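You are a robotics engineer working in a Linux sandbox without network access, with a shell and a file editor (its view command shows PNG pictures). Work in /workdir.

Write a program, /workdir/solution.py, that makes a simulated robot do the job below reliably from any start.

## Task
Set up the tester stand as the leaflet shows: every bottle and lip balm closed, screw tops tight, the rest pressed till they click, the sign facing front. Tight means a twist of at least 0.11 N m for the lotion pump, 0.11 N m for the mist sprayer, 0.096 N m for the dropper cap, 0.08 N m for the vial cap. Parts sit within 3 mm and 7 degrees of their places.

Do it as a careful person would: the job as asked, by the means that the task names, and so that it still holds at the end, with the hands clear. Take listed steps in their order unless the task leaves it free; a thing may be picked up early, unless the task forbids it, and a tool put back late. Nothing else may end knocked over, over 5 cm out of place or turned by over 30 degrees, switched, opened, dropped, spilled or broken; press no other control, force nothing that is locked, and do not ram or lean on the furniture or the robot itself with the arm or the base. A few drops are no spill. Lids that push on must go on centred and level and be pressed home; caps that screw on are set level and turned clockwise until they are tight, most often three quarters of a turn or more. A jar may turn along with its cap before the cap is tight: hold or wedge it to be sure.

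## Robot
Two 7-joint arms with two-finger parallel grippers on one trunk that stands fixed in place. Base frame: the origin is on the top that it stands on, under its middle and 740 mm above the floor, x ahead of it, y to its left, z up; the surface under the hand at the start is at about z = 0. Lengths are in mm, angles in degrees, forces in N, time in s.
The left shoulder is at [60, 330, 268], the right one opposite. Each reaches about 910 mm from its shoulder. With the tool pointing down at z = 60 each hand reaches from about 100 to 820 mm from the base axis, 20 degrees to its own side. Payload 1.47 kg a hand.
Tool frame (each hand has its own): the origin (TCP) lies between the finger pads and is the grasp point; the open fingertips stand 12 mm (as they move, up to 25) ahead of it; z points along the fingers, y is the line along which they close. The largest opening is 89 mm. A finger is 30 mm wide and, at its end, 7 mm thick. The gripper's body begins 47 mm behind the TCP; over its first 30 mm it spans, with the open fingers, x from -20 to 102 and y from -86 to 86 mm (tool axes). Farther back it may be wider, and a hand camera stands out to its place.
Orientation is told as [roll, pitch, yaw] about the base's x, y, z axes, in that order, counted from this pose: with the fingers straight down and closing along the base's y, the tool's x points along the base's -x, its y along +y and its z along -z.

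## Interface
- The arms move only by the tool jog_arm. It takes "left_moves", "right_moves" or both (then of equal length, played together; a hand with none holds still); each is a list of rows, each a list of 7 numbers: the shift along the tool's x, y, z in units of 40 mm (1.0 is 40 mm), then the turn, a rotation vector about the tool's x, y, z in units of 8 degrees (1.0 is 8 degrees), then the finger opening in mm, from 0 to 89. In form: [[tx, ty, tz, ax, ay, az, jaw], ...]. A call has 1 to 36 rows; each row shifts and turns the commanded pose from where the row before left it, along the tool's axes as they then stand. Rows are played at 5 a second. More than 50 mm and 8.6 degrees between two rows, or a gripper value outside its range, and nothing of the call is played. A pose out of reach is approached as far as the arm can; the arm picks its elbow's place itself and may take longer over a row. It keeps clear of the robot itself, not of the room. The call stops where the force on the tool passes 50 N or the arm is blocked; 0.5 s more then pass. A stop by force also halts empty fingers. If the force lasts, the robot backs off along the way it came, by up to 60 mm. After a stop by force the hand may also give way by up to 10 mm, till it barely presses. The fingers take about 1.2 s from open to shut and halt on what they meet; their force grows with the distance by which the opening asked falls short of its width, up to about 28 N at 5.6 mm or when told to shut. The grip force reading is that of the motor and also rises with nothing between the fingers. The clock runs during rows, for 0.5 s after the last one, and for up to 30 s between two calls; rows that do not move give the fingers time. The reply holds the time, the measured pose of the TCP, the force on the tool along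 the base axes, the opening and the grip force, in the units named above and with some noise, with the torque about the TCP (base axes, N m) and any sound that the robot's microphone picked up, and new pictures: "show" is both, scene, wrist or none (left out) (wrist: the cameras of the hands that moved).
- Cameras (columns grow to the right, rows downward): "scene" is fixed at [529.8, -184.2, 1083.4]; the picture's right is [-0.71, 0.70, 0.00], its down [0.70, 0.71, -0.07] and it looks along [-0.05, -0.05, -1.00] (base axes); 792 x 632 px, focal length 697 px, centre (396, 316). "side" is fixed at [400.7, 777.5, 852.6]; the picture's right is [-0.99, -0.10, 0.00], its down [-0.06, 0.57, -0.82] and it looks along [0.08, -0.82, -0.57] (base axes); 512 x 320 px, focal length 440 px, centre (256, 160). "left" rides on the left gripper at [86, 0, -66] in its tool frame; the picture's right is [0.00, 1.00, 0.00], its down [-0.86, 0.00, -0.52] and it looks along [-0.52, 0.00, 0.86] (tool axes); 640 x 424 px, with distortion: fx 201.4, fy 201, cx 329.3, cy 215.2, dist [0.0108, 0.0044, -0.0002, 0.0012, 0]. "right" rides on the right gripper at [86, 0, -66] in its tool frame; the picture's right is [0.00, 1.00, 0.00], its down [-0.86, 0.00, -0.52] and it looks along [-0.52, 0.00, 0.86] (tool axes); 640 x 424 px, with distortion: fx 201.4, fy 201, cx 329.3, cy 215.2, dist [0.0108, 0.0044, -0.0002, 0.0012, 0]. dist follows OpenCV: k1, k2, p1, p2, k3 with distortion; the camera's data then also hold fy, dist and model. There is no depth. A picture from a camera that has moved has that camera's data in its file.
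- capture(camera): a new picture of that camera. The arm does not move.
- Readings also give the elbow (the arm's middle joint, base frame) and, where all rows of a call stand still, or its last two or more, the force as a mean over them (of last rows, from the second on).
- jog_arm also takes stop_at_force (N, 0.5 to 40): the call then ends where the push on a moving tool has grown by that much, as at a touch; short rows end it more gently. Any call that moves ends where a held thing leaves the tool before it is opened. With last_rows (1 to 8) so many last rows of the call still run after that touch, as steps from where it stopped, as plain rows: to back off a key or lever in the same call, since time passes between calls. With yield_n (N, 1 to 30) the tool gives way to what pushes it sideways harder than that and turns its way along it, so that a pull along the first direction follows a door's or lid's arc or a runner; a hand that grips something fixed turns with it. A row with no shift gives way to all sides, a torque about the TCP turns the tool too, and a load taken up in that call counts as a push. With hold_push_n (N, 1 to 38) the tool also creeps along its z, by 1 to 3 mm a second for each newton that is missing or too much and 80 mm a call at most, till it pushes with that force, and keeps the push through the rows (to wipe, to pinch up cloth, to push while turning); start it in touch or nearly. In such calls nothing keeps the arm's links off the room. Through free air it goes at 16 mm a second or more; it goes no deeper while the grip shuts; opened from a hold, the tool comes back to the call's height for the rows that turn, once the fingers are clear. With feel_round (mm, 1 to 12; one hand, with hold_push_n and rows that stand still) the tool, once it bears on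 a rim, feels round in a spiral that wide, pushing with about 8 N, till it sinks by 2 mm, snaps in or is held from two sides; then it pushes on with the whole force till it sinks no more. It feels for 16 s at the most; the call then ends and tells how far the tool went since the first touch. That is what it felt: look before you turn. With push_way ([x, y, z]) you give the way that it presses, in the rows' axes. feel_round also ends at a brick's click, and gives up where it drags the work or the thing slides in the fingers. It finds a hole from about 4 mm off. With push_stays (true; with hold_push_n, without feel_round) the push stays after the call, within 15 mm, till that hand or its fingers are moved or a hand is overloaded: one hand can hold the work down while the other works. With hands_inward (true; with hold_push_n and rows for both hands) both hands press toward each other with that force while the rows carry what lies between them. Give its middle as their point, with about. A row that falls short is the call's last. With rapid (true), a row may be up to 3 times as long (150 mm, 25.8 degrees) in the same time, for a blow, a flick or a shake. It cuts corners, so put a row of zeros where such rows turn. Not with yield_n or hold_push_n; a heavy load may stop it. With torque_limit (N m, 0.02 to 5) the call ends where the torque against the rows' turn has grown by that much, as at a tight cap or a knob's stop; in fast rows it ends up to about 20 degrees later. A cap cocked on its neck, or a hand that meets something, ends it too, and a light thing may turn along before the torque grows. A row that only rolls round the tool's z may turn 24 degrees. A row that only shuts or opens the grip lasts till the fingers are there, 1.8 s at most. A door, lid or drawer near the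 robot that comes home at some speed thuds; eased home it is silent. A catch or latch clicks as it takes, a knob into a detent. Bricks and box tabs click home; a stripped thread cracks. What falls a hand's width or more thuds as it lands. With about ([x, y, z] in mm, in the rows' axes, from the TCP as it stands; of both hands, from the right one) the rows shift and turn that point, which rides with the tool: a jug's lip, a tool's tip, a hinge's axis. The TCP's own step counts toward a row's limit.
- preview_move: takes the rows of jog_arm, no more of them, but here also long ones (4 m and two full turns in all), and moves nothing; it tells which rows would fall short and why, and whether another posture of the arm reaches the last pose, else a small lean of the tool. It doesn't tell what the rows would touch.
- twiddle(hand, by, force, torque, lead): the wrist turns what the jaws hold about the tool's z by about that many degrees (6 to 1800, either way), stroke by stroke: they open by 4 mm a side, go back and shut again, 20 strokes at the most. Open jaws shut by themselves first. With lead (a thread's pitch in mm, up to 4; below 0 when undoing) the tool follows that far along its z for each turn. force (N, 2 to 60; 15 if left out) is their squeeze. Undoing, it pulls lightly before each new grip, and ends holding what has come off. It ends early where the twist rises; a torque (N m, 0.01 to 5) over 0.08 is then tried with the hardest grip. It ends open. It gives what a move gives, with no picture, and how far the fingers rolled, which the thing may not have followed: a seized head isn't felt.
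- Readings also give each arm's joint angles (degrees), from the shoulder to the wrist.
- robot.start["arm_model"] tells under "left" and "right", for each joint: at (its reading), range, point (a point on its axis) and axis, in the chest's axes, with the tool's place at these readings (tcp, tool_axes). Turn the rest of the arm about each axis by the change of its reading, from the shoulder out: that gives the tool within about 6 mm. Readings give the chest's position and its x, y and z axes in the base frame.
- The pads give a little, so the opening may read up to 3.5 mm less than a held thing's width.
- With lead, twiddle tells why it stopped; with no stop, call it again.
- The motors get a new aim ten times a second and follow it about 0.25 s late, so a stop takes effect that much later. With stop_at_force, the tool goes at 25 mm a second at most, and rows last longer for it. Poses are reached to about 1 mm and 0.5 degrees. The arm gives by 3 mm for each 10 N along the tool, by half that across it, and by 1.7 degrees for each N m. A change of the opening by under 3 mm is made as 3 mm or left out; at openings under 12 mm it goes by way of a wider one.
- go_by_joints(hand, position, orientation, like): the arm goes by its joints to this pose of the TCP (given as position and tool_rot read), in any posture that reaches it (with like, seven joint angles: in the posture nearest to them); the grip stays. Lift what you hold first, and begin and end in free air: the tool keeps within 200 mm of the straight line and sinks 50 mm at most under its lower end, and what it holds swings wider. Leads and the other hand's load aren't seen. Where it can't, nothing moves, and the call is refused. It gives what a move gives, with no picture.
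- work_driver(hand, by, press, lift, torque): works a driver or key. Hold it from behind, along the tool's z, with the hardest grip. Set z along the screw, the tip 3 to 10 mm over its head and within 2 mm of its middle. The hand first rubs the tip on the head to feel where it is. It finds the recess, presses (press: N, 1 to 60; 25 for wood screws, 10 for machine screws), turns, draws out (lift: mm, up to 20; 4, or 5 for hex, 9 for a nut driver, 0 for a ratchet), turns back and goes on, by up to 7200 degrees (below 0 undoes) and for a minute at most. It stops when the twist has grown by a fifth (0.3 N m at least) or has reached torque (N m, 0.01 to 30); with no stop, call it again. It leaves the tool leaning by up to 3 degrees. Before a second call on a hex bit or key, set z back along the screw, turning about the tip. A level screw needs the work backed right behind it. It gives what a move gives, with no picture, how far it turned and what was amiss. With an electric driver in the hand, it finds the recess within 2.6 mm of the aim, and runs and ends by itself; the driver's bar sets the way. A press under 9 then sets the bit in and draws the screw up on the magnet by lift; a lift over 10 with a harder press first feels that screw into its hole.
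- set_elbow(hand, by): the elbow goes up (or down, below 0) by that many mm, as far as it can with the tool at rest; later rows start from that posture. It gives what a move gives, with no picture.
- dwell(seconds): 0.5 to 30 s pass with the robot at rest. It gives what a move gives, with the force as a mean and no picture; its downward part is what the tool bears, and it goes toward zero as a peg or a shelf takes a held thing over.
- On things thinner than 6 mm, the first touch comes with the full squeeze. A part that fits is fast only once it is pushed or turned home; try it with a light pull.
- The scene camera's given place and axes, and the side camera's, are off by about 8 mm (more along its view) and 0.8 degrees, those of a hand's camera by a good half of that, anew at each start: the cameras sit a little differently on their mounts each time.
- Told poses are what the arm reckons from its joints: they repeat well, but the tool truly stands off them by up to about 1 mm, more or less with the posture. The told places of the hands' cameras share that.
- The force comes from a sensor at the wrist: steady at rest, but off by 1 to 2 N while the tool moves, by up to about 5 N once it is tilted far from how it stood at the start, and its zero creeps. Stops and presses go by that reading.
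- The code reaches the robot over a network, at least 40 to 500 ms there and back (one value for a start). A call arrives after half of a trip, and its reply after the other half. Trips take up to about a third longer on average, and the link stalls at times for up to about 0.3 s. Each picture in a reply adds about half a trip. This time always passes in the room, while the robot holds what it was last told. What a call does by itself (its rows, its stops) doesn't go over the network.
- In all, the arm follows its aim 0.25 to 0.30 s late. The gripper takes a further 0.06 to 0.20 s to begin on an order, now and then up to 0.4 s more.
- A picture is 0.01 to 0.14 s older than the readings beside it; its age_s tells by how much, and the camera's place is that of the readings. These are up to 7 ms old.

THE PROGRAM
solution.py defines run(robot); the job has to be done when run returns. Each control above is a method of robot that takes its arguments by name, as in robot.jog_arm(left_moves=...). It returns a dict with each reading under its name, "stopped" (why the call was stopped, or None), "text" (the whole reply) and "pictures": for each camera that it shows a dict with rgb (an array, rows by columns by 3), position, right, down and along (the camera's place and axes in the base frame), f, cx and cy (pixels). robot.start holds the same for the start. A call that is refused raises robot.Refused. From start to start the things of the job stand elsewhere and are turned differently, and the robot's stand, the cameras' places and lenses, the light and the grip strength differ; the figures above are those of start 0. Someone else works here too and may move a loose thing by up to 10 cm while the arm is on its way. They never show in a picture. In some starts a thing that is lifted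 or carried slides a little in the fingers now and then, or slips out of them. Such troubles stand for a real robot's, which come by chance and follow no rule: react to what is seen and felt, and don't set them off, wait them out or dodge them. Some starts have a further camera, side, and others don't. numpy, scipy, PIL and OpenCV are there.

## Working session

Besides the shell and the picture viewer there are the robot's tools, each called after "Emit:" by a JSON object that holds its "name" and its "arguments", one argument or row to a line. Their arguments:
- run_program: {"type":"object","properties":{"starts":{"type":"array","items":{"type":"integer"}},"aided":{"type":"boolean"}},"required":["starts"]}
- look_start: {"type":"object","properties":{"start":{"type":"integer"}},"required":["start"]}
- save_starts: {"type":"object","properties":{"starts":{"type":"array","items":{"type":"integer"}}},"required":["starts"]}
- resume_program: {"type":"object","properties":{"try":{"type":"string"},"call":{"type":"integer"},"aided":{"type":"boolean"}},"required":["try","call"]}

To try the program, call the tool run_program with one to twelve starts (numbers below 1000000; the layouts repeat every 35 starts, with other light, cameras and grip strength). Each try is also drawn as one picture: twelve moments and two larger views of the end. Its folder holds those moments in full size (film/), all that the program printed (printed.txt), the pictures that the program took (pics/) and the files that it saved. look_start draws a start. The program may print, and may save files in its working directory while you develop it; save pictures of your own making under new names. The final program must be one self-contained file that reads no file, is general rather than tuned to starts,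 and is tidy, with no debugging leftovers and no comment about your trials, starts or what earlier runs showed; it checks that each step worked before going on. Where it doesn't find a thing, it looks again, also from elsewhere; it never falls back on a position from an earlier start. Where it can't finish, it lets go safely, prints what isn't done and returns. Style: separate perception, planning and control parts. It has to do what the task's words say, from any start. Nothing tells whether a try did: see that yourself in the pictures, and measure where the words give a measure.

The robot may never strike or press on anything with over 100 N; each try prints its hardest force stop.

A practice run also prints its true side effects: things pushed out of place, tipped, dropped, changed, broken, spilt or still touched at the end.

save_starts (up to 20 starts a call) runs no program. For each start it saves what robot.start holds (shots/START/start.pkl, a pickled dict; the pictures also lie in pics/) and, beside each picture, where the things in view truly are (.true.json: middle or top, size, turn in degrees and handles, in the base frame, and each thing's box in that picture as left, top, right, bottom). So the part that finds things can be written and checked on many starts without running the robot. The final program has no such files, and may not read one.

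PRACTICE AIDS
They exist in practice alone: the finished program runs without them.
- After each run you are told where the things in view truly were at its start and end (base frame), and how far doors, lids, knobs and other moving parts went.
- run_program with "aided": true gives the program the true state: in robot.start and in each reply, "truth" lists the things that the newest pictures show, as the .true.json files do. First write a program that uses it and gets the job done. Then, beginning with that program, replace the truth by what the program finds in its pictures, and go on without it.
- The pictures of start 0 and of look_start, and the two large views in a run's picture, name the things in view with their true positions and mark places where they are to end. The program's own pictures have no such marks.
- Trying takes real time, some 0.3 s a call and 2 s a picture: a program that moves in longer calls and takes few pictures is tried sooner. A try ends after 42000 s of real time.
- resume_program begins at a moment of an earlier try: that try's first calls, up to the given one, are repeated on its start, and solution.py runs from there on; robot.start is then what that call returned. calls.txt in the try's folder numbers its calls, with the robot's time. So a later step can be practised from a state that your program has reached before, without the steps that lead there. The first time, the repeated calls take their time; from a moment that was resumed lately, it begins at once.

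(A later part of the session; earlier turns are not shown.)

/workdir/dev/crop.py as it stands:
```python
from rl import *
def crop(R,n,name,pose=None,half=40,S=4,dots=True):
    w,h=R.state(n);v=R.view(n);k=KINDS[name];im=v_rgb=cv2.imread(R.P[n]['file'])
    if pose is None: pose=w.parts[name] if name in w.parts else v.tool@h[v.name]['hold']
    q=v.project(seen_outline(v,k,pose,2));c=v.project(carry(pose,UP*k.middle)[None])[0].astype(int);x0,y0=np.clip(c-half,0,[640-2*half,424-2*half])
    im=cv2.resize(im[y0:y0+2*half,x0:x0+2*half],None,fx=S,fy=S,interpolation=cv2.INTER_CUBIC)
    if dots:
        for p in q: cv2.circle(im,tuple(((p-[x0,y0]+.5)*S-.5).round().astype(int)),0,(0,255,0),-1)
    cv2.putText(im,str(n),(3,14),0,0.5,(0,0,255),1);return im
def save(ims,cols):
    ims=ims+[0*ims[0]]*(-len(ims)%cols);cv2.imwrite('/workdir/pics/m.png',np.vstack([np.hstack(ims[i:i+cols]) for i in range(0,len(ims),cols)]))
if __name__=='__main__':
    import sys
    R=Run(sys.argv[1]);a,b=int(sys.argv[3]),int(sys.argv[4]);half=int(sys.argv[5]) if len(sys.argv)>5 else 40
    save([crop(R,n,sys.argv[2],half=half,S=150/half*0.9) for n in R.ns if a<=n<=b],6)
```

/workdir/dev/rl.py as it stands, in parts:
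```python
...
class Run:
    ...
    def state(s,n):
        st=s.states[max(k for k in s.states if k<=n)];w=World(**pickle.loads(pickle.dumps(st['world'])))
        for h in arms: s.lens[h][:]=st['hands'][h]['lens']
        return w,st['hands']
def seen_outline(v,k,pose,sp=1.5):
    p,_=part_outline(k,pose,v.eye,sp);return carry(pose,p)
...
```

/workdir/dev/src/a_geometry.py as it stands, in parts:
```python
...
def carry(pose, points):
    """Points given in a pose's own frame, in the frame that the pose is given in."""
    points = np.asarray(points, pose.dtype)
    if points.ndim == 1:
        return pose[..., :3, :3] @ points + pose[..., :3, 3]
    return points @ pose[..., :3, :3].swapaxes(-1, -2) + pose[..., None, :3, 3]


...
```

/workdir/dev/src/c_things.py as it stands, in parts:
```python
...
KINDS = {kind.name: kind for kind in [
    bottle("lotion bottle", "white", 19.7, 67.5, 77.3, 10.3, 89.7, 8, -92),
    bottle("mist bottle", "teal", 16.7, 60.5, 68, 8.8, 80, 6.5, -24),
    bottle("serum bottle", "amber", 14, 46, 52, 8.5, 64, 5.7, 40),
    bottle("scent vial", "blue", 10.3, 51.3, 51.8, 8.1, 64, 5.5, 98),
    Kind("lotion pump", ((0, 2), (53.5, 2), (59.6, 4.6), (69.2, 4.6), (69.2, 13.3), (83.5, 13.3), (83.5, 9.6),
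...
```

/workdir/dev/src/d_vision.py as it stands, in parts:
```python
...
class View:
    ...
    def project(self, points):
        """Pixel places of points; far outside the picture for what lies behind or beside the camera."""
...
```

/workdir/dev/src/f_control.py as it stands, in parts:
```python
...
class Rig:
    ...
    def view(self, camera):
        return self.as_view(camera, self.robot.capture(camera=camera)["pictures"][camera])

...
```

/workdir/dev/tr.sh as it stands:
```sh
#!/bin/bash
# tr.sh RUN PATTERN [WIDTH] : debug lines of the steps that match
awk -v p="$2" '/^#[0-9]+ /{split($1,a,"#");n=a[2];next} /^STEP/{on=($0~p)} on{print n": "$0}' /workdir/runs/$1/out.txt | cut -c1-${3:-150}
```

Emit:
{"name": "run_program", "arguments": {
  "starts": [0,10,14,15,16,17,18,19,20,21]
}}

```text
start 0: the program ran to its end; ended at 1787 s after 1178 calls; force stops 0; side effects: testers balm2 on the floor; picture: runs/033_start0/film.png
truly, at the start (base frame, mm): lotion bottle middle [591.0, -527.0, 53.0], turned 135.0 degrees; mist bottle middle [640.0, -576.0, 48.0], turned 135.0 degrees; serum bottle middle [683.0, -618.0, 40.0], turned 135.0 degrees; scent vial middle [615.0, -215.0, 40.0], turned 170.0 degrees; lip balm tube middle [682.0, -350.0, 38.0], turned 8.0 degrees; lip balm tube middle [753.0, -531.0, 38.0], turned -63.0 degrees; lip balm tube middle [737.0, -584.0, 38.0], turned -96.0 degrees; lip balm tube middle [627.0, -259.0, 38.0], turned -117.0 degrees; header sign middle [432.0, -417.0, 63.0], turned 135.0 degrees; lotion pump middle [358.0, -106.0, 22.0], turned -116.0 degrees; wide clear cover middle [436.0, -153.0, 22.0], turned 108.0 degrees; mist sprayer middle [274.0, -218.0, 60.0], turned 135.0 degrees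; slim clear cover middle [156.0, -156.0, 11.0], turned -116.0 degrees; dropper cap middle [350.0, -261.0, 20.0], turned -123.0 degrees; roller insert middle [279.0, -16.0, 8.0], turned -61.0 degrees; vial cap middle [339.0, -51.0, 19.0], turned 75.0 degrees
truly, at the end (base frame, mm): lotion bottle middle [569.0, -409.0, 79.0], turned 140.0 degrees; mist bottle middle [521.0, -361.0, 74.0], turned 112.0 degrees; serum bottle middle [476.0, -316.0, 66.0], turned 169.0 degrees; scent vial middle [435.0, -274.0, 66.0], turned 123.0 degrees; lip balm tube middle [611.0, -365.0, 46.0], turned -15.0 degrees; lip balm tube middle [569.0, -323.0, 46.0], turned -144.0 degrees; lip balm tube middle [944.0, -628.0, -731.0], turned 172.0 degrees; lip balm tube middle [484.0, -238.0, 46.0], turned -126.0 degrees; header sign middle [474.0, -375.0, 89.0], turned 135.0 degrees; lotion pump middle [569.0, -409.0, 97.0], turned 69.0 degrees; wide clear cover middle [569.0, -409.0, 141.0], turned 47.0 degrees; mist sprayer middle [521.0, -361.0, 92.0], turned 152.0 degrees; slim clear cover middle [521.0, -361.0, 131.0], turned 59.0 degrees; dropper cap middle [476.0, -316.0, 85.0], turned 96.0 degrees; roller insert middle [435.0, -274.0, 101.0], turned 63.0 degrees; vial cap middle [435.0, -274.0, 101.0], turned 85.0 degrees
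Trouble: the slim cover is held upside down.
Trouble: the yellow tube slipped out of the fingers.
Trouble: the green tube slipped out of the fingers.
Trouble: the green tube is not to be found.
Trouble: the green tube is not to be found.
Trouble: the green tube is not to be found.
Trouble: the green tube is not to be found.
Not done: green tube, green cap.
CPU 202 WALL 4220 calls 1178

start 10: the program ran to its end; ended at 1873 s after 1189 calls; force stops 0; side effects: none; picture: runs/033_start10/film.png
truly, at the start (base frame, mm): lotion bottle middle [591.0, -527.0, 53.0], turned 135.0 degrees; mist bottle middle [640.0, -576.0, 48.0], turned 135.0 degrees; serum bottle middle [683.0, -618.0, 40.0], turned 135.0 degrees; scent vial middle [659.0, -661.0, 40.0], turned 64.0 degrees; lip balm tube middle [692.0, -377.0, 38.0], turned -51.0 degrees; lip balm tube middle [551.0, -197.0, 38.0], turned -22.0 degrees; lip balm tube middle [794.0, -517.0, 38.0], turned -25.0 degrees; lip balm tube middle [695.0, -452.0, 38.0], turned -104.0 degrees; header sign middle [432.0, -417.0, 63.0], turned 135.0 degrees; lotion pump middle [440.0, -115.0, 22.0], turned 0.0 degrees; wide clear cover middle [401.0, -81.0, 22.0], turned 158.0 degrees; mist sprayer middle [274.0, -218.0, 60.0], turned 135.0 degrees; slim clear cover middle [396.0, -10.0, 19.0], turned -75.0 degrees; dropper cap middle [294.0, -301.0, 20.0], turned 127.0 degrees; roller insert middle [172.0, -207.0, 8.0], turned 31.0 degrees; vial cap middle [333.0, 54.0, 11.0], turned -165.0 degrees
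truly, at the end (base frame, mm): lotion bottle middle [571.0, -410.0, 79.0], turned 158.0 degrees; mist bottle middle [523.0, -361.0, 74.0], turned -171.0 degrees; serum bottle middle [478.0, -316.0, 66.0], turned 179.0 degrees; scent vial middle [437.0, -276.0, 66.0], turned 44.0 degrees; lip balm tube middle [612.0, -366.0, 46.0], turned 59.0 degrees; lip balm tube middle [570.0, -323.0, 46.0], turned -72.0 degrees; lip balm tube middle [527.0, -281.0, 46.0], turned -125.0 degrees; lip balm tube middle [485.0, -238.0, 46.0], turned -84.0 degrees; header sign middle [475.0, -376.0, 89.0], turned 135.0 degrees; lotion pump middle [571.0, -410.0, 97.0], turned 76.0 degrees; wide clear cover middle [571.0, -410.0, 141.0], turned 143.0 degrees; mist sprayer middle [523.0, -361.0, 92.0], turned 170.0 degrees; slim clear cover middle [523.0, -361.0, 131.0], turned 57.0 degrees; dropper cap middle [478.0, -316.0, 85.0], turned 179.0 degrees; roller insert middle [437.0, -276.0, 101.0], turned -17.0 degrees; vial cap middle [437.0, -276.0, 101.0], turned 92.0 degrees
Trouble: the dropper cap is no longer as it was.
Trouble: the mist bottle is not seen in its place.
Trouble: the slim cover is held upside down.
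Trouble: the pink tube is no longer as it was.
Trouble: the pink cap is no longer as it was.
Trouble: the pink cap is no longer as it was.
Trouble: there is no room for the fingers at the pink cap.
Trouble: the pink cap is no longer as it was.
The stand is set up.
CPU 209 WALL 4461 calls 1189

start 14: the program ran to its end; ended at 1497 s after 991 calls; force stops 0; side effects: none; picture: runs/033_start14/film.png
truly, at the start (base frame, mm): lotion bottle middle [555.0, -491.0, 53.0], turned 135.0 degrees; mist bottle middle [613.0, -548.0, 48.0], turned -104.0 degrees; serum bottle middle [676.0, -593.0, 40.0], turned -59.0 degrees; scent vial middle [709.0, -472.0, 40.0], turned 127.0 degrees; lip balm tube middle [683.0, -307.0, 38.0], turned -66.0 degrees; lip balm tube middle [649.0, -421.0, 38.0], turned -175.0 degrees; lip balm tube middle [769.0, -540.0, 30.0], turned 23.0 degrees; lip balm tube middle [624.0, -654.0, 30.0], turned 50.0 degrees; header sign middle [396.0, -382.0, 63.0], turned 135.0 degrees; lotion pump middle [317.0, 2.0, 22.0], turned -163.0 degrees; wide clear cover middle [262.0, 11.0, 14.0], turned -40.0 degrees; mist sprayer middle [239.0, -182.0, 60.0], turned 135.0 degrees; slim clear cover middle [337.0, -136.0, 19.0], turned 142.0 degrees; dropper cap middle [106.0, -139.0, 12.0], turned -68.0 degrees; roller insert middle [390.0, -7.0, 16.0], turned 135.0 degrees; vial cap middle [303.0, -72.0, 19.0], turned -5.0 degrees
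truly, at the end (base frame, mm): lotion bottle middle [534.0, -375.0, 79.0], turned 132.0 degrees; mist bottle middle [487.0, -325.0, 74.0], turned -126.0 degrees; serum bottle middle [442.0, -281.0, 66.0], turned -48.0 degrees; scent vial middle [400.0, -240.0, 66.0], turned 83.0 degrees; lip balm tube middle [576.0, -330.0, 46.0], turned -95.0 degrees; lip balm tube middle [534.0, -287.0, 46.0], turned 175.0 degrees; lip balm tube middle [492.0, -245.0, 46.0], turned -66.0 degrees; lip balm tube middle [449.0, -203.0, 46.0], turned 71.0 degrees; header sign middle [439.0, -340.0, 89.0], turned 135.0 degrees; lotion pump middle [534.0, -375.0, 97.0], turned 45.0 degrees; wide clear cover middle [534.0, -375.0, 141.0], turned -121.0 degrees; mist sprayer middle [487.0, -325.0, 92.0], turned 172.0 degrees; slim clear cover middle [487.0, -325.0, 131.0], turned 82.0 degrees; dropper cap middle [442.0, -281.0, 85.0], turned 74.0 degrees; roller insert middle [400.0, -240.0, 101.0], turned 101.0 degrees; vial cap middle [400.0, -240.0, 101.0], turned 90.0 degrees
Trouble: the slim cover is held upside down.
The stand is set up.
CPU 156 WALL 3749 calls 991

start 15: the program ran to its end; ended at 1775 s after 1114 calls; force stops 0; side effects: none; picture: runs/033_start15/film.png
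truly, at the start (base frame, mm): lotion bottle middle [592.0, -508.0, 53.0], turned -86.0 degrees; mist bottle middle [640.0, -576.0, 48.0], turned 135.0 degrees; serum bottle middle [683.0, -618.0, 40.0], turned 135.0 degrees; scent vial middle [664.0, -430.0, 40.0], turned -89.0 degrees; lip balm tube middle [670.0, -678.0, 38.0], turned -138.0 degrees; lip balm tube middle [788.0, -530.0, 38.0], turned -54.0 degrees; lip balm tube middle [783.0, -590.0, 30.0], turned 83.0 degrees; lip balm tube middle [531.0, -561.0, 30.0], turned 126.0 degrees; header sign middle [432.0, -417.0, 63.0], turned 135.0 degrees; lotion pump middle [292.0, -264.0, 22.0], turned 87.0 degrees; wide clear cover middle [328.0, -192.0, 22.0], turned 170.0 degrees; mist sprayer middle [274.0, -218.0, 60.0], turned 135.0 degrees; slim clear cover middle [138.0, -266.0, 11.0], turned -138.0 degrees; dropper cap middle [272.0, -27.0, 12.0], turned -139.0 degrees; roller insert middle [136.0, -171.0, 8.0], turned 52.0 degrees; vial cap middle [159.0, -127.0, 11.0], turned 76.0 degrees
truly, at the end (base frame, mm): lotion bottle middle [570.0, -410.0, 79.0], turned -129.0 degrees; mist bottle middle [521.0, -361.0, 74.0], turned 157.0 degrees; serum bottle middle [477.0, -316.0, 66.0], turned 178.0 degrees; scent vial middle [436.0, -275.0, 66.0], turned -142.0 degrees; lip balm tube middle [612.0, -365.0, 46.0], turned 84.0 degrees; lip balm tube middle [569.0, -322.0, 46.0], turned -153.0 degrees; lip balm tube middle [527.0, -280.0, 46.0], turned -17.0 degrees; lip balm tube middle [485.0, -238.0, 46.0], turned 145.0 degrees; header sign middle [474.0, -375.0, 89.0], turned 135.0 degrees; lotion pump middle [570.0, -410.0, 97.0], turned 81.0 degrees; wide clear cover middle [570.0, -410.0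, 141.0], turned 160.0 degrees; mist sprayer middle [521.0, -361.0, 92.0], turned 69.0 degrees; slim clear cover middle [521.0, -361.0, 131.0], turned 116.0 degrees; dropper cap middle [477.0, -316.0, 85.0], turned 79.0 degrees; roller insert middle [436.0, -275.0, 101.0], turned 122.0 degrees; vial cap middle [436.0, -275.0, 101.0], turned 94.0 degrees
Trouble: the right arm finds no free way.
Trouble: the right arm finds no free way.
Trouble: the right arm finds no free way.
Trouble: the slim cover is held upside down.
The stand is set up.
CPU 328 WALL 4275 calls 1114

start 16: the program ran to its end; ended at 1522 s after 1001 calls; force stops 0; side effects: none; picture: runs/033_start16/film.png
truly, at the start (base frame, mm): lotion bottle middle [591.0, -527.0, 53.0], turned 135.0 degrees; mist bottle middle [640.0, -576.0, 48.0], turned 135.0 degrees; serum bottle middle [703.0, -621.0, 40.0], turned -153.0 degrees; scent vial middle [789.0, -490.0, 40.0], turned -164.0 degrees; lip balm tube middle [769.0, -384.0, 38.0], turned -127.0 degrees; lip balm tube middle [753.0, -445.0, 38.0], turned -43.0 degrees; lip balm tube middle [590.0, -621.0, 30.0], turned 34.0 degrees; lip balm tube middle [693.0, -479.0, 38.0], turned 6.0 degrees; header sign middle [432.0, -417.0, 63.0], turned 135.0 degrees; lotion pump middle [480.0, -116.0, 22.0], turned -159.0 degrees; wide clear cover middle [217.0, -268.0, 14.0], turned 47.0 degrees; mist sprayer middle [274.0, -218.0, 60.0], turned 135.0 degrees; slim clear cover middle [261.0, -58.0, 14.0], turned 161.0 degrees; dropper cap middle [266.0, -286.0, 12.0], turned -138.0 degrees; roller insert middle [409.0, -108.0, 15.0], turned -68.0 degrees; vial cap middle [374.0, -57.0, 19.0], turned 75.0 degrees
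truly, at the end (base frame, mm): lotion bottle middle [570.0, -408.0, 79.0], turned 126.0 degrees; mist bottle middle [521.0, -361.0, 74.0], turned 118.0 degrees; serum bottle middle [477.0, -316.0, 66.0], turned -161.0 degrees; scent vial middle [436.0, -275.0, 66.0], turned -122.0 degrees; lip balm tube middle [612.0, -365.0, 46.0], turned 143.0 degrees; lip balm tube middle [569.0, -322.0, 46.0], turned -133.0 degrees; lip balm tube middle [527.0, -280.0, 46.0], turned 73.0 degrees; lip balm tube middle [484.0, -238.0, 46.0], turned 6.0 degrees; header sign middle [474.0, -375.0, 89.0], turned 135.0 degrees; lotion pump middle [570.0, -408.0, 97.0], turned 82.0 degrees; wide clear cover middle [570.0, -408.0, 141.0], turned 138.0 degrees; mist sprayer middle [521.0, -361.0, 92.0], turned 175.0 degrees; slim clear cover middle [521.0, -361.0, 131.0], turned 58.0 degrees; dropper cap middle [477.0, -316.0, 85.0], turned 73.0 degrees; roller insert middle [436.0, -275.0, 101.0], turned 55.0 degrees; vial cap middle [436.0, -275.0, 101.0], turned 31.0 degrees
Trouble: the slim cover is held upside down.
Putting down: the right arm was stopped on its way (stopped (right hand): the held thing left the tool; the commanded pose is now the measured one).
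Putting down: the slim cover slipped out of the fingers.
The stand is set up.
CPU 165 WALL 3888 calls 1001

start 17: the program ran to its end; ended at 1703 s after 1134 calls; force stops 0; side effects: testers serum broken; picture: runs/033_start17/film.png
truly, at the start (base frame, mm): lotion bottle middle [591.0, -527.0, 53.0], turned 135.0 degrees; mist bottle middle [640.0, -576.0, 48.0], turned 135.0 degrees; serum bottle middle [696.0, -645.0, 40.0], turned -122.0 degrees; scent vial middle [732.0, -330.0, 40.0], turned 81.0 degrees; lip balm tube middle [794.0, -448.0, 38.0], turned 53.0 degrees; lip balm tube middle [780.0, -596.0, 30.0], turned -75.0 degrees; lip balm tube middle [515.0, -509.0, 38.0], turned 96.0 degrees; lip balm tube middle [660.0, -512.0, 38.0], turned -6.0 degrees; header sign middle [432.0, -417.0, 63.0], turned 135.0 degrees; lotion pump middle [361.0, 21.0, 22.0], turned 123.0 degrees; wide clear cover middle [222.0, -231.0, 22.0], turned -3.0 degrees; mist sprayer middle [274.0, -218.0, 60.0], turned 135.0 degrees; slim clear cover middle [215.0, -100.0, 11.0], turned -163.0 degrees; dropper cap middle [390.0, -184.0, 20.0], turned -115.0 degrees; roller insert middle [332.0, -21.0, 16.0], turned -153.0 degrees; vial cap middle [239.0, -291.0, 11.0], turned 136.0 degrees
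truly, at the end (base frame, mm): lotion bottle middle [569.0, -410.0, 79.0], turned 132.0 degrees; mist bottle middle [522.0, -361.0, 74.0], turned 109.0 degrees; serum bottle middle [6549.0, 5710.0, -60740.0], turned 132.0 degrees; scent vial middle [435.0, -275.0, 66.0], turned 41.0 degrees; lip balm tube middle [611.0, -365.0, 46.0], turned -38.0 degrees; lip balm tube middle [569.0, -324.0, 46.0], turned 176.0 degrees; lip balm tube middle [527.0, -280.0, 46.0], turned 42.0 degrees; lip balm tube middle [484.0, -238.0, 46.0], turned 16.0 degrees; header sign middle [474.0, -375.0, 89.0], turned 135.0 degrees; lotion pump middle [569.0, -410.0, 97.0], turned 105.0 degrees; wide clear cover middle [569.0, -410.0, 141.0], turned -2.0 degrees; mist sprayer middle [522.0, -361.0, 92.0], turned 143.0 degrees; slim clear cover middle [522.0, -361.0, 131.0], turned 54.0 degrees; dropper cap middle [406.0, -195.0, 20.0], turned -34.0 degrees; roller insert middle [435.0, -275.0, 101.0], turned 33.0 degrees; vial cap middle [435.0, -275.0, 101.0], turned 108.0 degrees
 the serum bottle is no longer as it was.
Trouble: the serum bottle is no longer as it was.
Trouble: the serum bottle is not to be found.
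Trouble: the right arm was stopped on its way (stopped (right hand): the held thing left the tool; the commanded pose is now the measured one).
Putting down: the roller insert slipped out of the fingers.
Trouble: the slim cover is held upside down.
Trouble: the slim cover is held upside down.
Trouble: the right arm was stopped on its way (stopped (right hand): the held thing left the tool; the commanded pose is now the measured one).
Putting down: the yellow tube slipped out of the fingers.
Not done: serum bottle, dropper cap.
CPU 260 WALL 3931 calls 1134

start 18: the program ran to its end; ended at 1820 s after 1196 calls; force stops 0; side effects: none; picture: runs/033_start18/film.png
truly, at the start (base frame, mm): lotion bottle middle [572.0, -529.0, 53.0], turned 23.0 degrees; mist bottle middle [640.0, -576.0, 48.0], turned 135.0 degrees; serum bottle middle [724.0, -689.0, 14.0], turned -139.0 degrees; scent vial middle [744.0, -341.0, 40.0], turned -42.0 degrees; lip balm tube middle [746.0, -408.0, 38.0], turned -126.0 degrees; lip balm tube middle [657.0, -256.0, 38.0], turned 125.0 degrees; lip balm tube middle [586.0, -644.0, 8.0], turned -45.0 degrees; lip balm tube middle [707.0, -587.0, 38.0], turned -140.0 degrees; header sign middle [432.0, -417.0, 63.0], turned 135.0 degrees; lotion pump middle [452.0, -117.0, 22.0], turned 99.0 degrees; wide clear cover middle [216.0, -63.0, 14.0], turned 40.0 degrees; mist sprayer middle [274.0, -218.0, 60.0], turned 135.0 degrees; slim clear cover middle [402.0, -168.0, 19.0], turned -105.0 degrees; dropper cap middle [187.0, -146.0, 20.0], turned -71.0 degrees; roller insert middle [279.0, -321.0, 8.0], turned 151.0 degrees; vial cap middle [263.0, -24.0, 11.0], turned -38.0 degrees
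truly, at the end (base frame, mm): lotion bottle middle [569.0, -408.0, 79.0], turned 17.0 degrees; mist bottle middle [521.0, -360.0, 74.0], turned 114.0 degrees; serum bottle middle [476.0, -314.0, 66.0], turned 90.0 degrees; scent vial middle [435.0, -274.0, 66.0], turned -60.0 degrees; lip balm tube middle [611.0, -364.0, 46.0], turned -176.0 degrees; lip balm tube middle [569.0, -322.0, 46.0], turned -54.0 degrees; lip balm tube middle [526.0, -280.0, 46.0], turned 34.0 degrees; lip balm tube middle [484.0, -237.0, 46.0], turned -160.0 degrees; header sign middle [474.0, -374.0, 89.0], turned 135.0 degrees; lotion pump middle [569.0, -408.0, 97.0], turned 70.0 degrees; wide clear cover middle [569.0, -408.0, 141.0], turned -39.0 degrees; mist sprayer middle [521.0, -360.0, 92.0], turned 161.0 degrees; slim clear cover middle [521.0, -360.0, 131.0], turned 83.0 degrees; dropper cap middle [476.0, -314.0, 85.0], turned 99.0 degrees; roller insert middle [435.0, -274.0, 101.0], turned 96.0 degrees; vial cap middle [435.0, -274.0, 101.0], turned -110.0 degrees
Trouble: the sign does not go into its place.
Trouble: the sign is no longer as it was.
Trouble: the sign is no longer as it was.
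The stand is set up.
CPU 172 WALL 4401 calls 1196

start 19: the program ran to its end; ended at 2146 s after 1226 calls; force stops 0; side effects: none; picture: runs/033_start19/film.png
truly, at the start (base frame, mm): lotion bottle middle [591.0, -527.0, 53.0], turned 135.0 degrees; mist bottle middle [666.0, -597.0, 48.0], turned -27.0 degrees; serum bottle middle [738.0, -684.0, 14.0], turned 46.0 degrees; scent vial middle [566.0, -191.0, 40.0], turned 130.0 degrees; lip balm tube middle [647.0, -706.0, 8.0], turned 136.0 degrees; lip balm tube middle [809.0, -512.0, 38.0], turned -96.0 degrees; lip balm tube middle [622.0, -253.0, 38.0], turned 87.0 degrees; lip balm tube middle [684.0, -358.0, 38.0], turned -112.0 degrees; header sign middle [432.0, -417.0, 63.0], turned 135.0 degrees; lotion pump middle [168.0, -100.0, 13.0], turned 149.0 degrees; wide clear cover middle [196.0, -248.0, 14.0], turned -108.0 degrees; mist sprayer middle [274.0, -218.0, 60.0], turned 135.0 degrees; slim clear cover middle [222.0, -283.0, 11.0], turned 102.0 degrees; dropper cap middle [323.0, 2.0, 12.0], turned 134.0 degrees; roller insert middle [256.0, -182.0, 15.0], turned -7.0 degrees; vial cap middle [316.0, -187.0, 19.0], turned 28.0 degrees
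truly, at the end (base frame, mm): lotion bottle middle [570.0, -410.0, 79.0], turned 121.0 degrees; mist bottle middle [522.0, -360.0, 74.0], turned -93.0 degrees; serum bottle middle [477.0, -316.0, 66.0], turned 44.0 degrees; scent vial middle [436.0, -275.0, 66.0], turned 104.0 degrees; lip balm tube middle [611.0, -365.0, 46.0], turned 121.0 degrees; lip balm tube middle [569.0, -323.0, 46.0], turned 119.0 degrees; lip balm tube middle [526.0, -280.0, 46.0], turned 77.0 degrees; lip balm tube middle [484.0, -238.0, 46.0], turned -101.0 degrees; header sign middle [474.0, -375.0, 89.0], turned 135.0 degrees; lotion pump middle [570.0, -410.0, 97.0], turned 120.0 degrees; wide clear cover middle [570.0, -410.0, 141.0], turned 72.0 degrees; mist sprayer middle [522.0, -360.0, 92.0], turned 107.0 degrees; slim clear cover middle [522.0, -360.0, 131.0], turned 56.0 degrees; dropper cap middle [477.0, -316.0, 85.0], turned 63.0 degrees; roller insert middle [436.0, -275.0, 101.0], turned 31.0 degrees; vial cap middle [436.0, -275.0, 101.0], turned 69.0 degrees
Trouble: the slim cover is held upside down.
Trouble: the purple cap is no longer as it was.
Trouble: the sign does not go into its place.
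Trouble: the sign is no longer as it was.
The stand is set up.
CPU 271 WALL 4852 calls 1226

start 20: the program ran to its end; ended at 1877 s after 1135 calls; force stops 0; side effects: none; picture: runs/033_start20/film.png
truly, at the start (base frame, mm): lotion bottle middle [591.0, -527.0, 53.0], turned 135.0 degrees; mist bottle middle [638.0, -588.0, 48.0], turned 129.0 degrees; serum bottle middle [756.0, -676.0, 14.0], turned 45.0 degrees; scent vial middle [813.0, -440.0, 40.0], turned 7.0 degrees; lip balm tube middle [655.0, -498.0, 38.0], turned -39.0 degrees; lip balm tube middle [564.0, -209.0, 38.0], turned -97.0 degrees; lip balm tube middle [722.0, -582.0, 38.0], turned 144.0 degrees; lip balm tube middle [545.0, -579.0, 30.0], turned 95.0 degrees; header sign middle [432.0, -417.0, 63.0], turned 135.0 degrees; lotion pump middle [97.0, -192.0, 14.0], turned -24.0 degrees; wide clear cover middle [200.0, -247.0, 12.0], turned -47.0 degrees; mist sprayer middle [274.0, -218.0, 60.0], turned 135.0 degrees; slim clear cover middle [306.0, -251.0, 19.0], turned -44.0 degrees; dropper cap middle [236.0, -284.0, 12.0], turned -104.0 degrees; roller insert middle [248.0, -77.0, 8.0], turned 27.0 degrees; vial cap middle [346.0, -22.0, 19.0], turned -61.0 degrees
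truly, at the end (base frame, mm): lotion bottle middle [571.0, -408.0, 79.0], turned 92.0 degrees; mist bottle middle [523.0, -360.0, 74.0], turned 111.0 degrees; serum bottle middle [477.0, -316.0, 66.0], turned 19.0 degrees; scent vial middle [437.0, -274.0, 66.0], turned -136.0 degrees; lip balm tube middle [611.0, -365.0, 46.0], turned -48.0 degrees; lip balm tube middle [570.0, -323.0, 46.0], turned -138.0 degrees; lip balm tube middle [527.0, -280.0, 46.0], turned -164.0 degrees; lip balm tube middle [484.0, -238.0, 46.0], turned 135.0 degrees; header sign middle [475.0, -375.0, 89.0], turned 135.0 degrees; lotion pump middle [571.0, -408.0, 97.0], turned 158.0 degrees; wide clear cover middle [571.0, -408.0, 141.0], turned -96.0 degrees; mist sprayer middle [523.0, -360.0, 92.0], turned -173.0 degrees; slim clear cover middle [523.0, -360.0, 131.0], turned 42.0 degrees; dropper cap middle [477.0, -316.0, 85.0], turned 66.0 degrees; roller insert middle [437.0, -274.0, 101.0], turned 166.0 degrees; vial cap middle [437.0, -274.0, 101.0], turned 57.0 degrees
Trouble: the wide cover is held upside down.
The stand is set up.
CPU 189 WALL 4405 calls 1135

start 21: the program ran to its end; ended at 1556 s after 1044 calls; force stops 0; side effects: none; picture: runs/033_start21/film.png
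truly, at the start (base frame, mm): lotion bottle middle [590.0, -527.0, 53.0], turned 135.0 degrees; mist bottle middle [640.0, -576.0, 48.0], turned 135.0 degrees; serum bottle middle [682.0, -619.0, 40.0], turned 135.0 degrees; scent vial middle [810.0, -447.0, 40.0], turned -85.0 degrees; lip balm tube middle [489.0, -519.0, 30.0], turned 85.0 degrees; lip balm tube middle [634.0, -240.0, 38.0], turned -100.0 degrees; lip balm tube middle [626.0, -284.0, 38.0], turned -40.0 degrees; lip balm tube middle [612.0, -672.0, 9.0], turned -39.0 degrees; header sign middle [431.0, -417.0, 63.0], turned 135.0 degrees; lotion pump middle [284.0, -119.0, 22.0], turned -150.0 degrees; wide clear cover middle [310.0, -297.0, 22.0], turned -160.0 degrees; mist sprayer middle [274.0, -218.0, 60.0], turned 135.0 degrees; slim clear cover middle [182.0, -95.0, 11.0], turned 179.0 degrees; dropper cap middle [382.0, -24.0, 20.0], turned 157.0 degrees; roller insert middle [239.0, -59.0, 8.0], turned -83.0 degrees; vial cap middle [309.0, -12.0, 15.0], turned 136.0 degrees
truly, at the end (base frame, mm): lotion bottle middle [569.0, -409.0, 79.0], turned 120.0 degrees; mist bottle middle [522.0, -362.0, 74.0], turned 66.0 degrees; serum bottle middle [476.0, -315.0, 66.0], turned -22.0 degrees; scent vial middle [436.0, -275.0, 66.0], turned -158.0 degrees; lip balm tube middle [611.0, -365.0, 46.0], turned 156.0 degrees; lip balm tube middle [569.0, -323.0, 46.0], turned -161.0 degrees; lip balm tube middle [527.0, -281.0, 46.0], turned -81.0 degrees; lip balm tube middle [484.0, -238.0, 46.0], turned 39.0 degrees; header sign middle [474.0, -375.0, 89.0], turned 135.0 degrees; lotion pump middle [569.0, -409.0, 97.0], turned 121.0 degrees; wide clear cover middle [569.0, -409.0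, 141.0], turned 111.0 degrees; mist sprayer middle [522.0, -362.0, 92.0], turned 111.0 degrees; slim clear cover middle [522.0, -362.0, 131.0], turned 83.0 degrees; dropper cap middle [476.0, -315.0, 85.0], turned 157.0 degrees; roller insert middle [436.0, -275.0, 101.0], turned 101.0 degrees; vial cap middle [436.0, -275.0, 101.0], turned 91.0 degrees
Trouble: the slim cover is held upside down.
The stand is set up.
CPU 152 WALL 3843 calls 1044
```

```bash
cd /workdir/dev
./tr.sh 033_start17 "serum|secure" 150 | head -40; ./tr.sh 033_start0 "green tube|yellow tube" 150 | head -50
```

```text
29: STEP secure roller insert 14.0
40: LOCATE roller insert set() [349.3 -90.9  15.7] [-0.4 -0.1 -0. ] h12 t90
40: PLAN roller insert 11.0 right span15 [-11.2   0.   20.5] (-123, 0, 33, 1.1) (-90, 0, 33, 0.5)
43: SIGHT roller insert 0.82 0.79 n73 d0.51 [-0.   0.1 -0. ]
45: SIGHT roller insert 0.82 0.84 n81 d0.50 [ 0.1  0.1 -0. ]
50: HOLD 0.93 n74 d0.78 [-0.2  0.1 -0.4] 0.8
52: HOLD 0.96 n75 d0.43 [-0.2 -0.4 -0. ] 0.0
112: STEP serum bottle
119: LOCATE serum bottle set() [-348.1   93.8   42.4] [-0.5  0.6 -0.9] h-7 t0
119: PLAN serum bottle 3.5 right span28 [ 3.1  0.  50.6] (45, -5, 46, 1.6) (-215, -5, 46, 1.7)
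123: SIGHT serum bottle 0.94 0.93 n114 d0.49 [-0.4 -1.4 -0. ]
125: SIGHT serum bottle 0.74 0.90 n158 d0.47 [0.5 0.8 0.2]
130: Trouble: the serum bottle slipped out of the fingers.
130: STEP serum bottle
142: LOCATE serum bottle set() [-496.8  163.7   14. ] [-31.3 -21.4   0. ] h124 t90
146: LOCATE serum bottle set() [-505.1  152.3   18.4] [13.9  2.1  4.4] h-12 t107
146: PLAN serum bottle 18.5 right span28 [-28.   0. -19.] (-147, 43, 46, 7.1) (-90, 60, 46, 2.6)
152: SIGHT serum bottle 0.28 0.24 n110 d0.40 [-0.2  0.6  0.1]
152: AGAIN 0.24 [-0.2  0.6  0.1] 1
152: Trouble: the serum bottle is no longer as it was.
152: STEP serum bottle
158: LOCATE serum bottle set() [-501.1  124.8   14. ] [16.6 22.3 -4.4] h120 t90
158: PLAN serum bottle 9.9 right span28 [17.1  0.  50.4] (-195, 55, 46, 3.6) (-85, -35, 46, 1.5)
162: SIGHT serum bottle 0.28 0.29 n119 d0.40 [-0.3  0.   0. ]
162: AGAIN 0.29 [-0.3  0.   0. ] 0
162: Trouble: the serum bottle is no longer as it was.
162: STEP serum bottle
167: LOCATE serum bottle set() [-499.8  128.3   14.1] [-3.4 -1.6  0.1] h109 t90
167: PLAN serum bottle 13.0 right span28 [17.1 -0.  50.4] (-206, 55, 46, 6.6) (-85, -35, 46, 1.6)
170: SIGHT serum bottle 0.12 0.13 n119 d0.91 [-0.5 -0.   0. ]
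170: AGAIN 0.13 [-0.5 -0.   0. ] 1
170: Trouble: the serum bottle is no longer as it was.
170: STEP serum bottle
175: LOCATE serum bottle {'serum bottle'} [-499.8  128.3   14.1] [0. 0. 0.] h109 t90
223: Trouble: the serum bottle is not to be found.
725: STEP yellow tube
732: LOCATE yellow tube set() [-308.1  -26.9   43.4] [-0.3  0.4 -0.1] h-176 t0
732: PLAN yellow tube 4.0 right span17 [ 6.1  0.1 49.8] (5, -10, 35, 1.4) (-95, -10, 35, 2.2)
735: SIGHT yellow tube 0.79 0.78 n134 d0.51 [-0.2  0.2 -0. ]
737: SIGHT yellow tube 0.81 0.84 n192 d0.46 [ 0.3 -0.2  0.2]
742: Trouble: the yellow tube slipped out of the fingers.
742: STEP yellow tube
755: LOCATE yellow tube set() [-305.7  -25.8   43.4] [-0.  -0.6 -0.4] h-136 t0
755: PLAN yellow tube 3.1 right span17 [-17.9  -0.   48.5] (-195, 30, 35, 0.9) (-265, 30, 35, 0.9)
758: SIGHT yellow tube 0.70 0.70 n91 d0.41 [ 0.5 -0.7 -0. ]
760: SIGHT yellow tube 0.63 0.72 n130 d0.41 [0.1 1.  0. ]
765: HOLD 0.94 n136 d0.60 [0.2 0.2 0.2] 0.7
768: HOLD 0.85 n136 d0.72 [-0.1 -0.4  0.1] 0.2
772: HOLD 0.77 n271 d0.71 [-0.1  0.   0.3] 0.3
772: WAYUP False
772: STAND 0.62 [ 0.5 -0.  -0. ]
775: INSERT yellow tube gap -0.6 foot 15.1 [ 0.1 -0.2]
778: SEATED yellow tube 0.72 n58 d0.42 [ 0.6 -0.1  0. ] [-30.5 -44.   16. ]
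778: STEP green tube
784: LOCATE green tube set() [-334.6   21.7   43.8] [0.8 0.1 0.3] h94 t0
784: PLAN green tube 3.2 right span17 [-17.9   0.   48.6] (-205, 30, 35, 0.9) (-265, 30, 35, 1.0)
787: SIGHT green tube 0.74 0.71 n84 d0.41 [-1.4 -0.3 -0. ]
789: SIGHT green tube 0.74 0.78 n129 d0.41 [0.5 0.5 0. ]
794: Trouble: the green tube slipped out of the fingers.
794: STEP green tube
844: Trouble: the green tube is not to be found.
844: STEP green tube
893: Trouble: the green tube is not to be found.
893: STEP green tube
940: Trouble: the green tube is not to be found.
940: STEP green tube
987: Trouble: the green tube is not to be found.
```

```bash
cd /workdir/dev; g(){ awk -v a=$2 -v b=$3 '/^#[0-9]+ /{split($1,x,"#");n=x[2]} n>=a&&n<=b' ../runs/$1/out.txt | cut -c1-${4:-230}; }; g 033_start17 124 131; echo; g 033_start0 738 743; echo; g 033_start0 790 795; echo; g 032_start0 121 127; cat > g.sh <<'E'
#!/bin/bash
# g.sh RUN FROM TO [WIDTH] : raw log lines
awk -v a=$2 -v b=$3 '/^#[0-9]+ /{split($1,x,"#");n=x[2]} n>=a&&n<=b' /workdir/runs/$1/out.txt | cut -c1-${4:-200}
E
chmod +x g.sh; grep -h -B3 "slipped out\|left the tool" ../runs/03[123]_*/out.txt | grep "left the tool" | grep "^#" | cut -c1-60 | wc -l; for f in ../runs/03[123]_*/out.txt; do grep -n "^#.*left the tool" $f | cut -c1-50 | sed "s|^|$(echo $f | cut -c9-20) |"; done
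```

```text
#124 192s R jog2  p[694.8,-646.6,86.3] r[0,-5,-0] F[0.0,-0.2,-0.3] M[0.040,0.010,0.000] w46.1 g0 
#125 pic right
SIGHT serum bottle 0.74 0.90 n158 d0.47 [0.5 0.8 0.2]
#126 194s R jog5 {'stop_at_force': 4.0} p[695.4,-645.5,70.1] r[0,-5,-0] F[0.2,-0.2,-0.3] M[0.040,0.040,0.010] w46.1 g0 
#127 196s R jog3 {'stop_at_force': 4.0} p[695.2,-645.1,58.2] r[-0,-5,-0] F[0.2,-0.3,-0.1] M[0.040,0.040,0.010] w46.1 g0 
#128 197s R jog1  p[695.3,-644.8,58.2] r[-0,-5,0] F[0.4,0.0,-0.1] M[0.070,0.030,0.010] w27.5 g28 
#129 198s R jog3  p[694.3,-645.3,144.8] r[-0,-5,0] F[0.2,-0.3,-0.5] M[0.050,0.030,0.010] w0.0 g9 STOP3 the held thing left the tool
#130 pic right
Trouble: the serum bottle slipped out of the fingers.
STEP serum bottle
#131 200s R jog1  p[694.3,-645.3,144.5] r[-0,-5,0] F[0.1,-0.4,-0.5] M[0.060,0.020,0.010] w55.7 g0 

#738 1208s R jog5 {'stop_at_force': 4.0} p[751.3,-529.5,68.8] r[0,-10,-40] F[-0.6,0.4,0.0] M[-0.070,-0.090,0.000] w34.8 g0 
#739 1210s R jog3 {'stop_at_force': 4.0} p[751.4,-529.9,58.1] r[0,-10,-40] F[-0.7,0.3,-0.5] M[-0.040,-0.120,0.000] w34.8 g0 
#740 1211s R jog1  p[751.4,-529.9,57.9] r[0,-10,-40] F[-0.5,0.2,-0.2] M[-0.030,-0.100,-0.010] w17.2 g28 
#741 1213s R jog3  p[750.9,-529.8,140.4] r[0,-10,-40] F[-0.4,0.4,-0.2] M[-0.070,-0.080,0.010] w0.0 g17 heard: thud | STOP3 the held thing left the tool
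#742 pic right
Trouble: the yellow tube slipped out of the fingers.
STEP yellow tube
#743 1214s R jog1  p[750.9,-529.8,140.3] r[0,-10,-40] F[-0.4,0.3,-0.1] M[-0.060,-0.080,0.010] w55.6 g0 

#790 1270s R jog4 {'stop_at_force': 4.0} p[734.0,-575.4,71.0] r[-0,30,110] F[-0.7,0.4,-0.3] M[-0.050,-0.120,0.070] w34.8 g0 
#791 1272s R jog4 {'stop_at_force': 4.0} p[734.2,-576.7,58.1] r[-0,30,110] F[-0.6,0.6,-0.2] M[-0.080,-0.100,0.050] w34.8 g0 
#792 1273s R jog1  p[734.2,-576.6,59.3] r[-0,30,110] F[-0.6,0.5,0.1] M[-0.060,-0.080,0.040] w16.9 g28 
#793 1274s R jog3  p[734.6,-576.7,140.2] r[-0,30,110] F[-0.7,0.5,-0.3] M[-0.080,-0.120,0.050] w0.0 g17 STOP3 the held thing left the tool
#794 pic right
Trouble: the green tube slipped out of the fingers.
STEP green tube
#795 1276s R jog1  p[734.6,-576.8,140.2] r[-0,30,110] F[-0.7,0.4,-0.3] M[-0.070,-0.120,0.050] w55.9 g0 heard: thud

#121 190s R jog1  p[729.3,-661.0,59.4] r[-0,10,141] F[-0.1,0.4,-0.3] M[-0.070,-0.040,-0.010] w45.5 g0 
#122 pic right
SIGHT serum bottle 0.58 0.60 n146 d0.42 [-0.2  0.1 -0.1]
#123 193s R jog5 {'stop_at_force': 4.0} p[727.6,-660.2,40.9] r[-0,10,141] F[0.1,0.5,-0.1] M[-0.080,0.000,0.000] w45.5 g0 
#124 194s R jog3 {'stop_at_force': 4.0} p[728.6,-660.9,30.8] r[0,10,141] F[0.0,0.4,-0.1] M[-0.070,-0.010,0.010] w45.5 g0 
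#125 196s R jog1  p[728.6,-660.9,30.9] r[0,10,141] F[0.1,0.3,0.1] M[-0.080,-0.020,0.000] w27.6 g28 
#126 197s R jog2  p[727.7,-661.1,80.5] r[0,10,141] F[0.2,0.7,-0.7] M[-0.100,0.010,-0.020] w27.6 g28 
#127 pic right
HOLD 0.88 n118 d0.42 [ 0.5  0.6 -0.1] 12.9
12
031_start2/o 85:#66 123s R jog4  p[640.4,-575.4,170.4] r[-1,-0,
031_start2/o 1361:#1043 1866s R jog14 {'stop_at_force': 4.0} p[
031_start5/o 977:#749 1322s R go_by_j dq82 q[-3,45,-2,68,-10,54
032_start0/o 133:#101 158s R jog3  p[682.6,-618.5,143.8] r[0,0,
032_start11/ 858:#673 1162s R go_by_j dq61 q[3,37,-10,80,-6,53,
033_start0/o 952:#741 1213s R jog3  p[750.9,-529.8,140.4] r[0,-
033_start0/o 1022:#793 1274s R jog3  p[734.6,-576.7,140.2] r[-0
033_start16/ 695:#543 894s R go_by_j dq11 q[-47,39,92,145,-64,5
033_start17/ 168:#129 198s R jog3  p[694.3,-645.3,144.8] r[-0,-
033_start17/ 526:#411 672s R go_by_j dq62 q[46,18,-16,113,-38,6
033_start17/ 713:#557 872s R jog9 {'stop_at_force': 4.0} p[744.
033_start17/ 1026:#803 1239s R go_by_j dq63 q[-8,44,-2,73,-24,5
```

```bash
cd /workdir/dev; python - <<'E'
from crop import *
R=Run('033_start17');ims=[]
for n in [n for n in R.ns if 130<=n<=176]:
    w,_=R.state(n+1);v=R.view(n);im=cv2.imread(R.P[n]['file']);c=v.project(carry(w.stand,np.array([[-490,150,14.]])))[0].astype(int);h=90
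    for p in v.project(seen_outline(v,KINDS['serum bottle'],w.parts['serum bottle'],3)): cv2.circle(im,tuple(p.round().astype(int)),0,(0,255,0),-1)
    x0,y0=np.clip(c-h,0,[640-2*h,424-2*h]);im=cv2.resize(im[y0:y0+2*h,x0:x0+2*h],None,fx=1.5,fy=1.5,interpolation=cv2.INTER_CUBIC)
    t=[l.split()[1] for l in R.log if l.startswith(f'#{n-1} ')];cv2.putText(im,f'{n} {t}',(3,14),0,0.5,(0,0,255),1);ims.append(im)
save(ims,6)
E
grep -n "heard" ../runs/033_start17/out.txt | head -3 | cut -c1-30,130-220
```

```text
225:#169 268s R go_by_j dq4 q[45.6 g0 heard: crash
526:#411 672s R go_by_j dq62 q0] w0.0 g23 heard: thud | stopped (right hand): the held thing left the tool
589:#459 736s R jog6  p[435.2,Traceback (most recent call last):
  File "<stdin>", line 5, in <module>
KeyError: 'serum bottle'
```

View /workdir/pics/m.png

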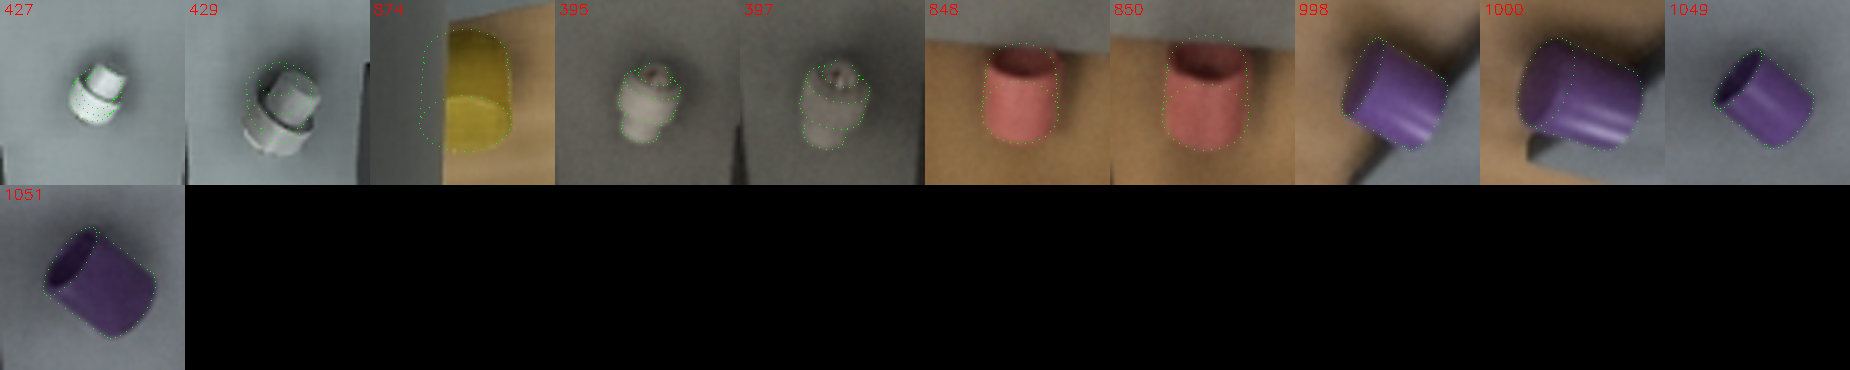

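```bash
cd /workdir/dev; python - <<'E'
from crop import *
R=Run('033_start17');ims=[]
for n in [n for n in R.ns if 130<=n<=176]:
    w,_=R.state(n+1);v=R.view(n);im=cv2.imread(R.P[n]['file']);c=v.project(carry(w.stand,np.array([[-490,150,14.]])))[0].astype(int);h=90
    if 'serum bottle' in w.parts:
        for p in v.project(seen_outline(v,KINDS['serum bottle'],w.parts['serum bottle'],3)): cv2.circle(im,tuple(p.round().astype(int)),0,(0,255,0),-1)
    x0,y0=np.clip(c-h,0,[640-2*h,424-2*h]);im=cv2.resize(im[y0:y0+2*h,x0:x0+2*h],None,fx=1.5,fy=1.5,interpolation=cv2.INTER_CUBIC)
    t=[l.split()[1] for l in R.log if l.startswith(f'#{n-1} ')];cv2.putText(im,f'{n} {t}',(3,14),0,0.5,(0,0,255),1);ims.append(im)
save(ims,6);print('ok')
E
```

```text
ok
```

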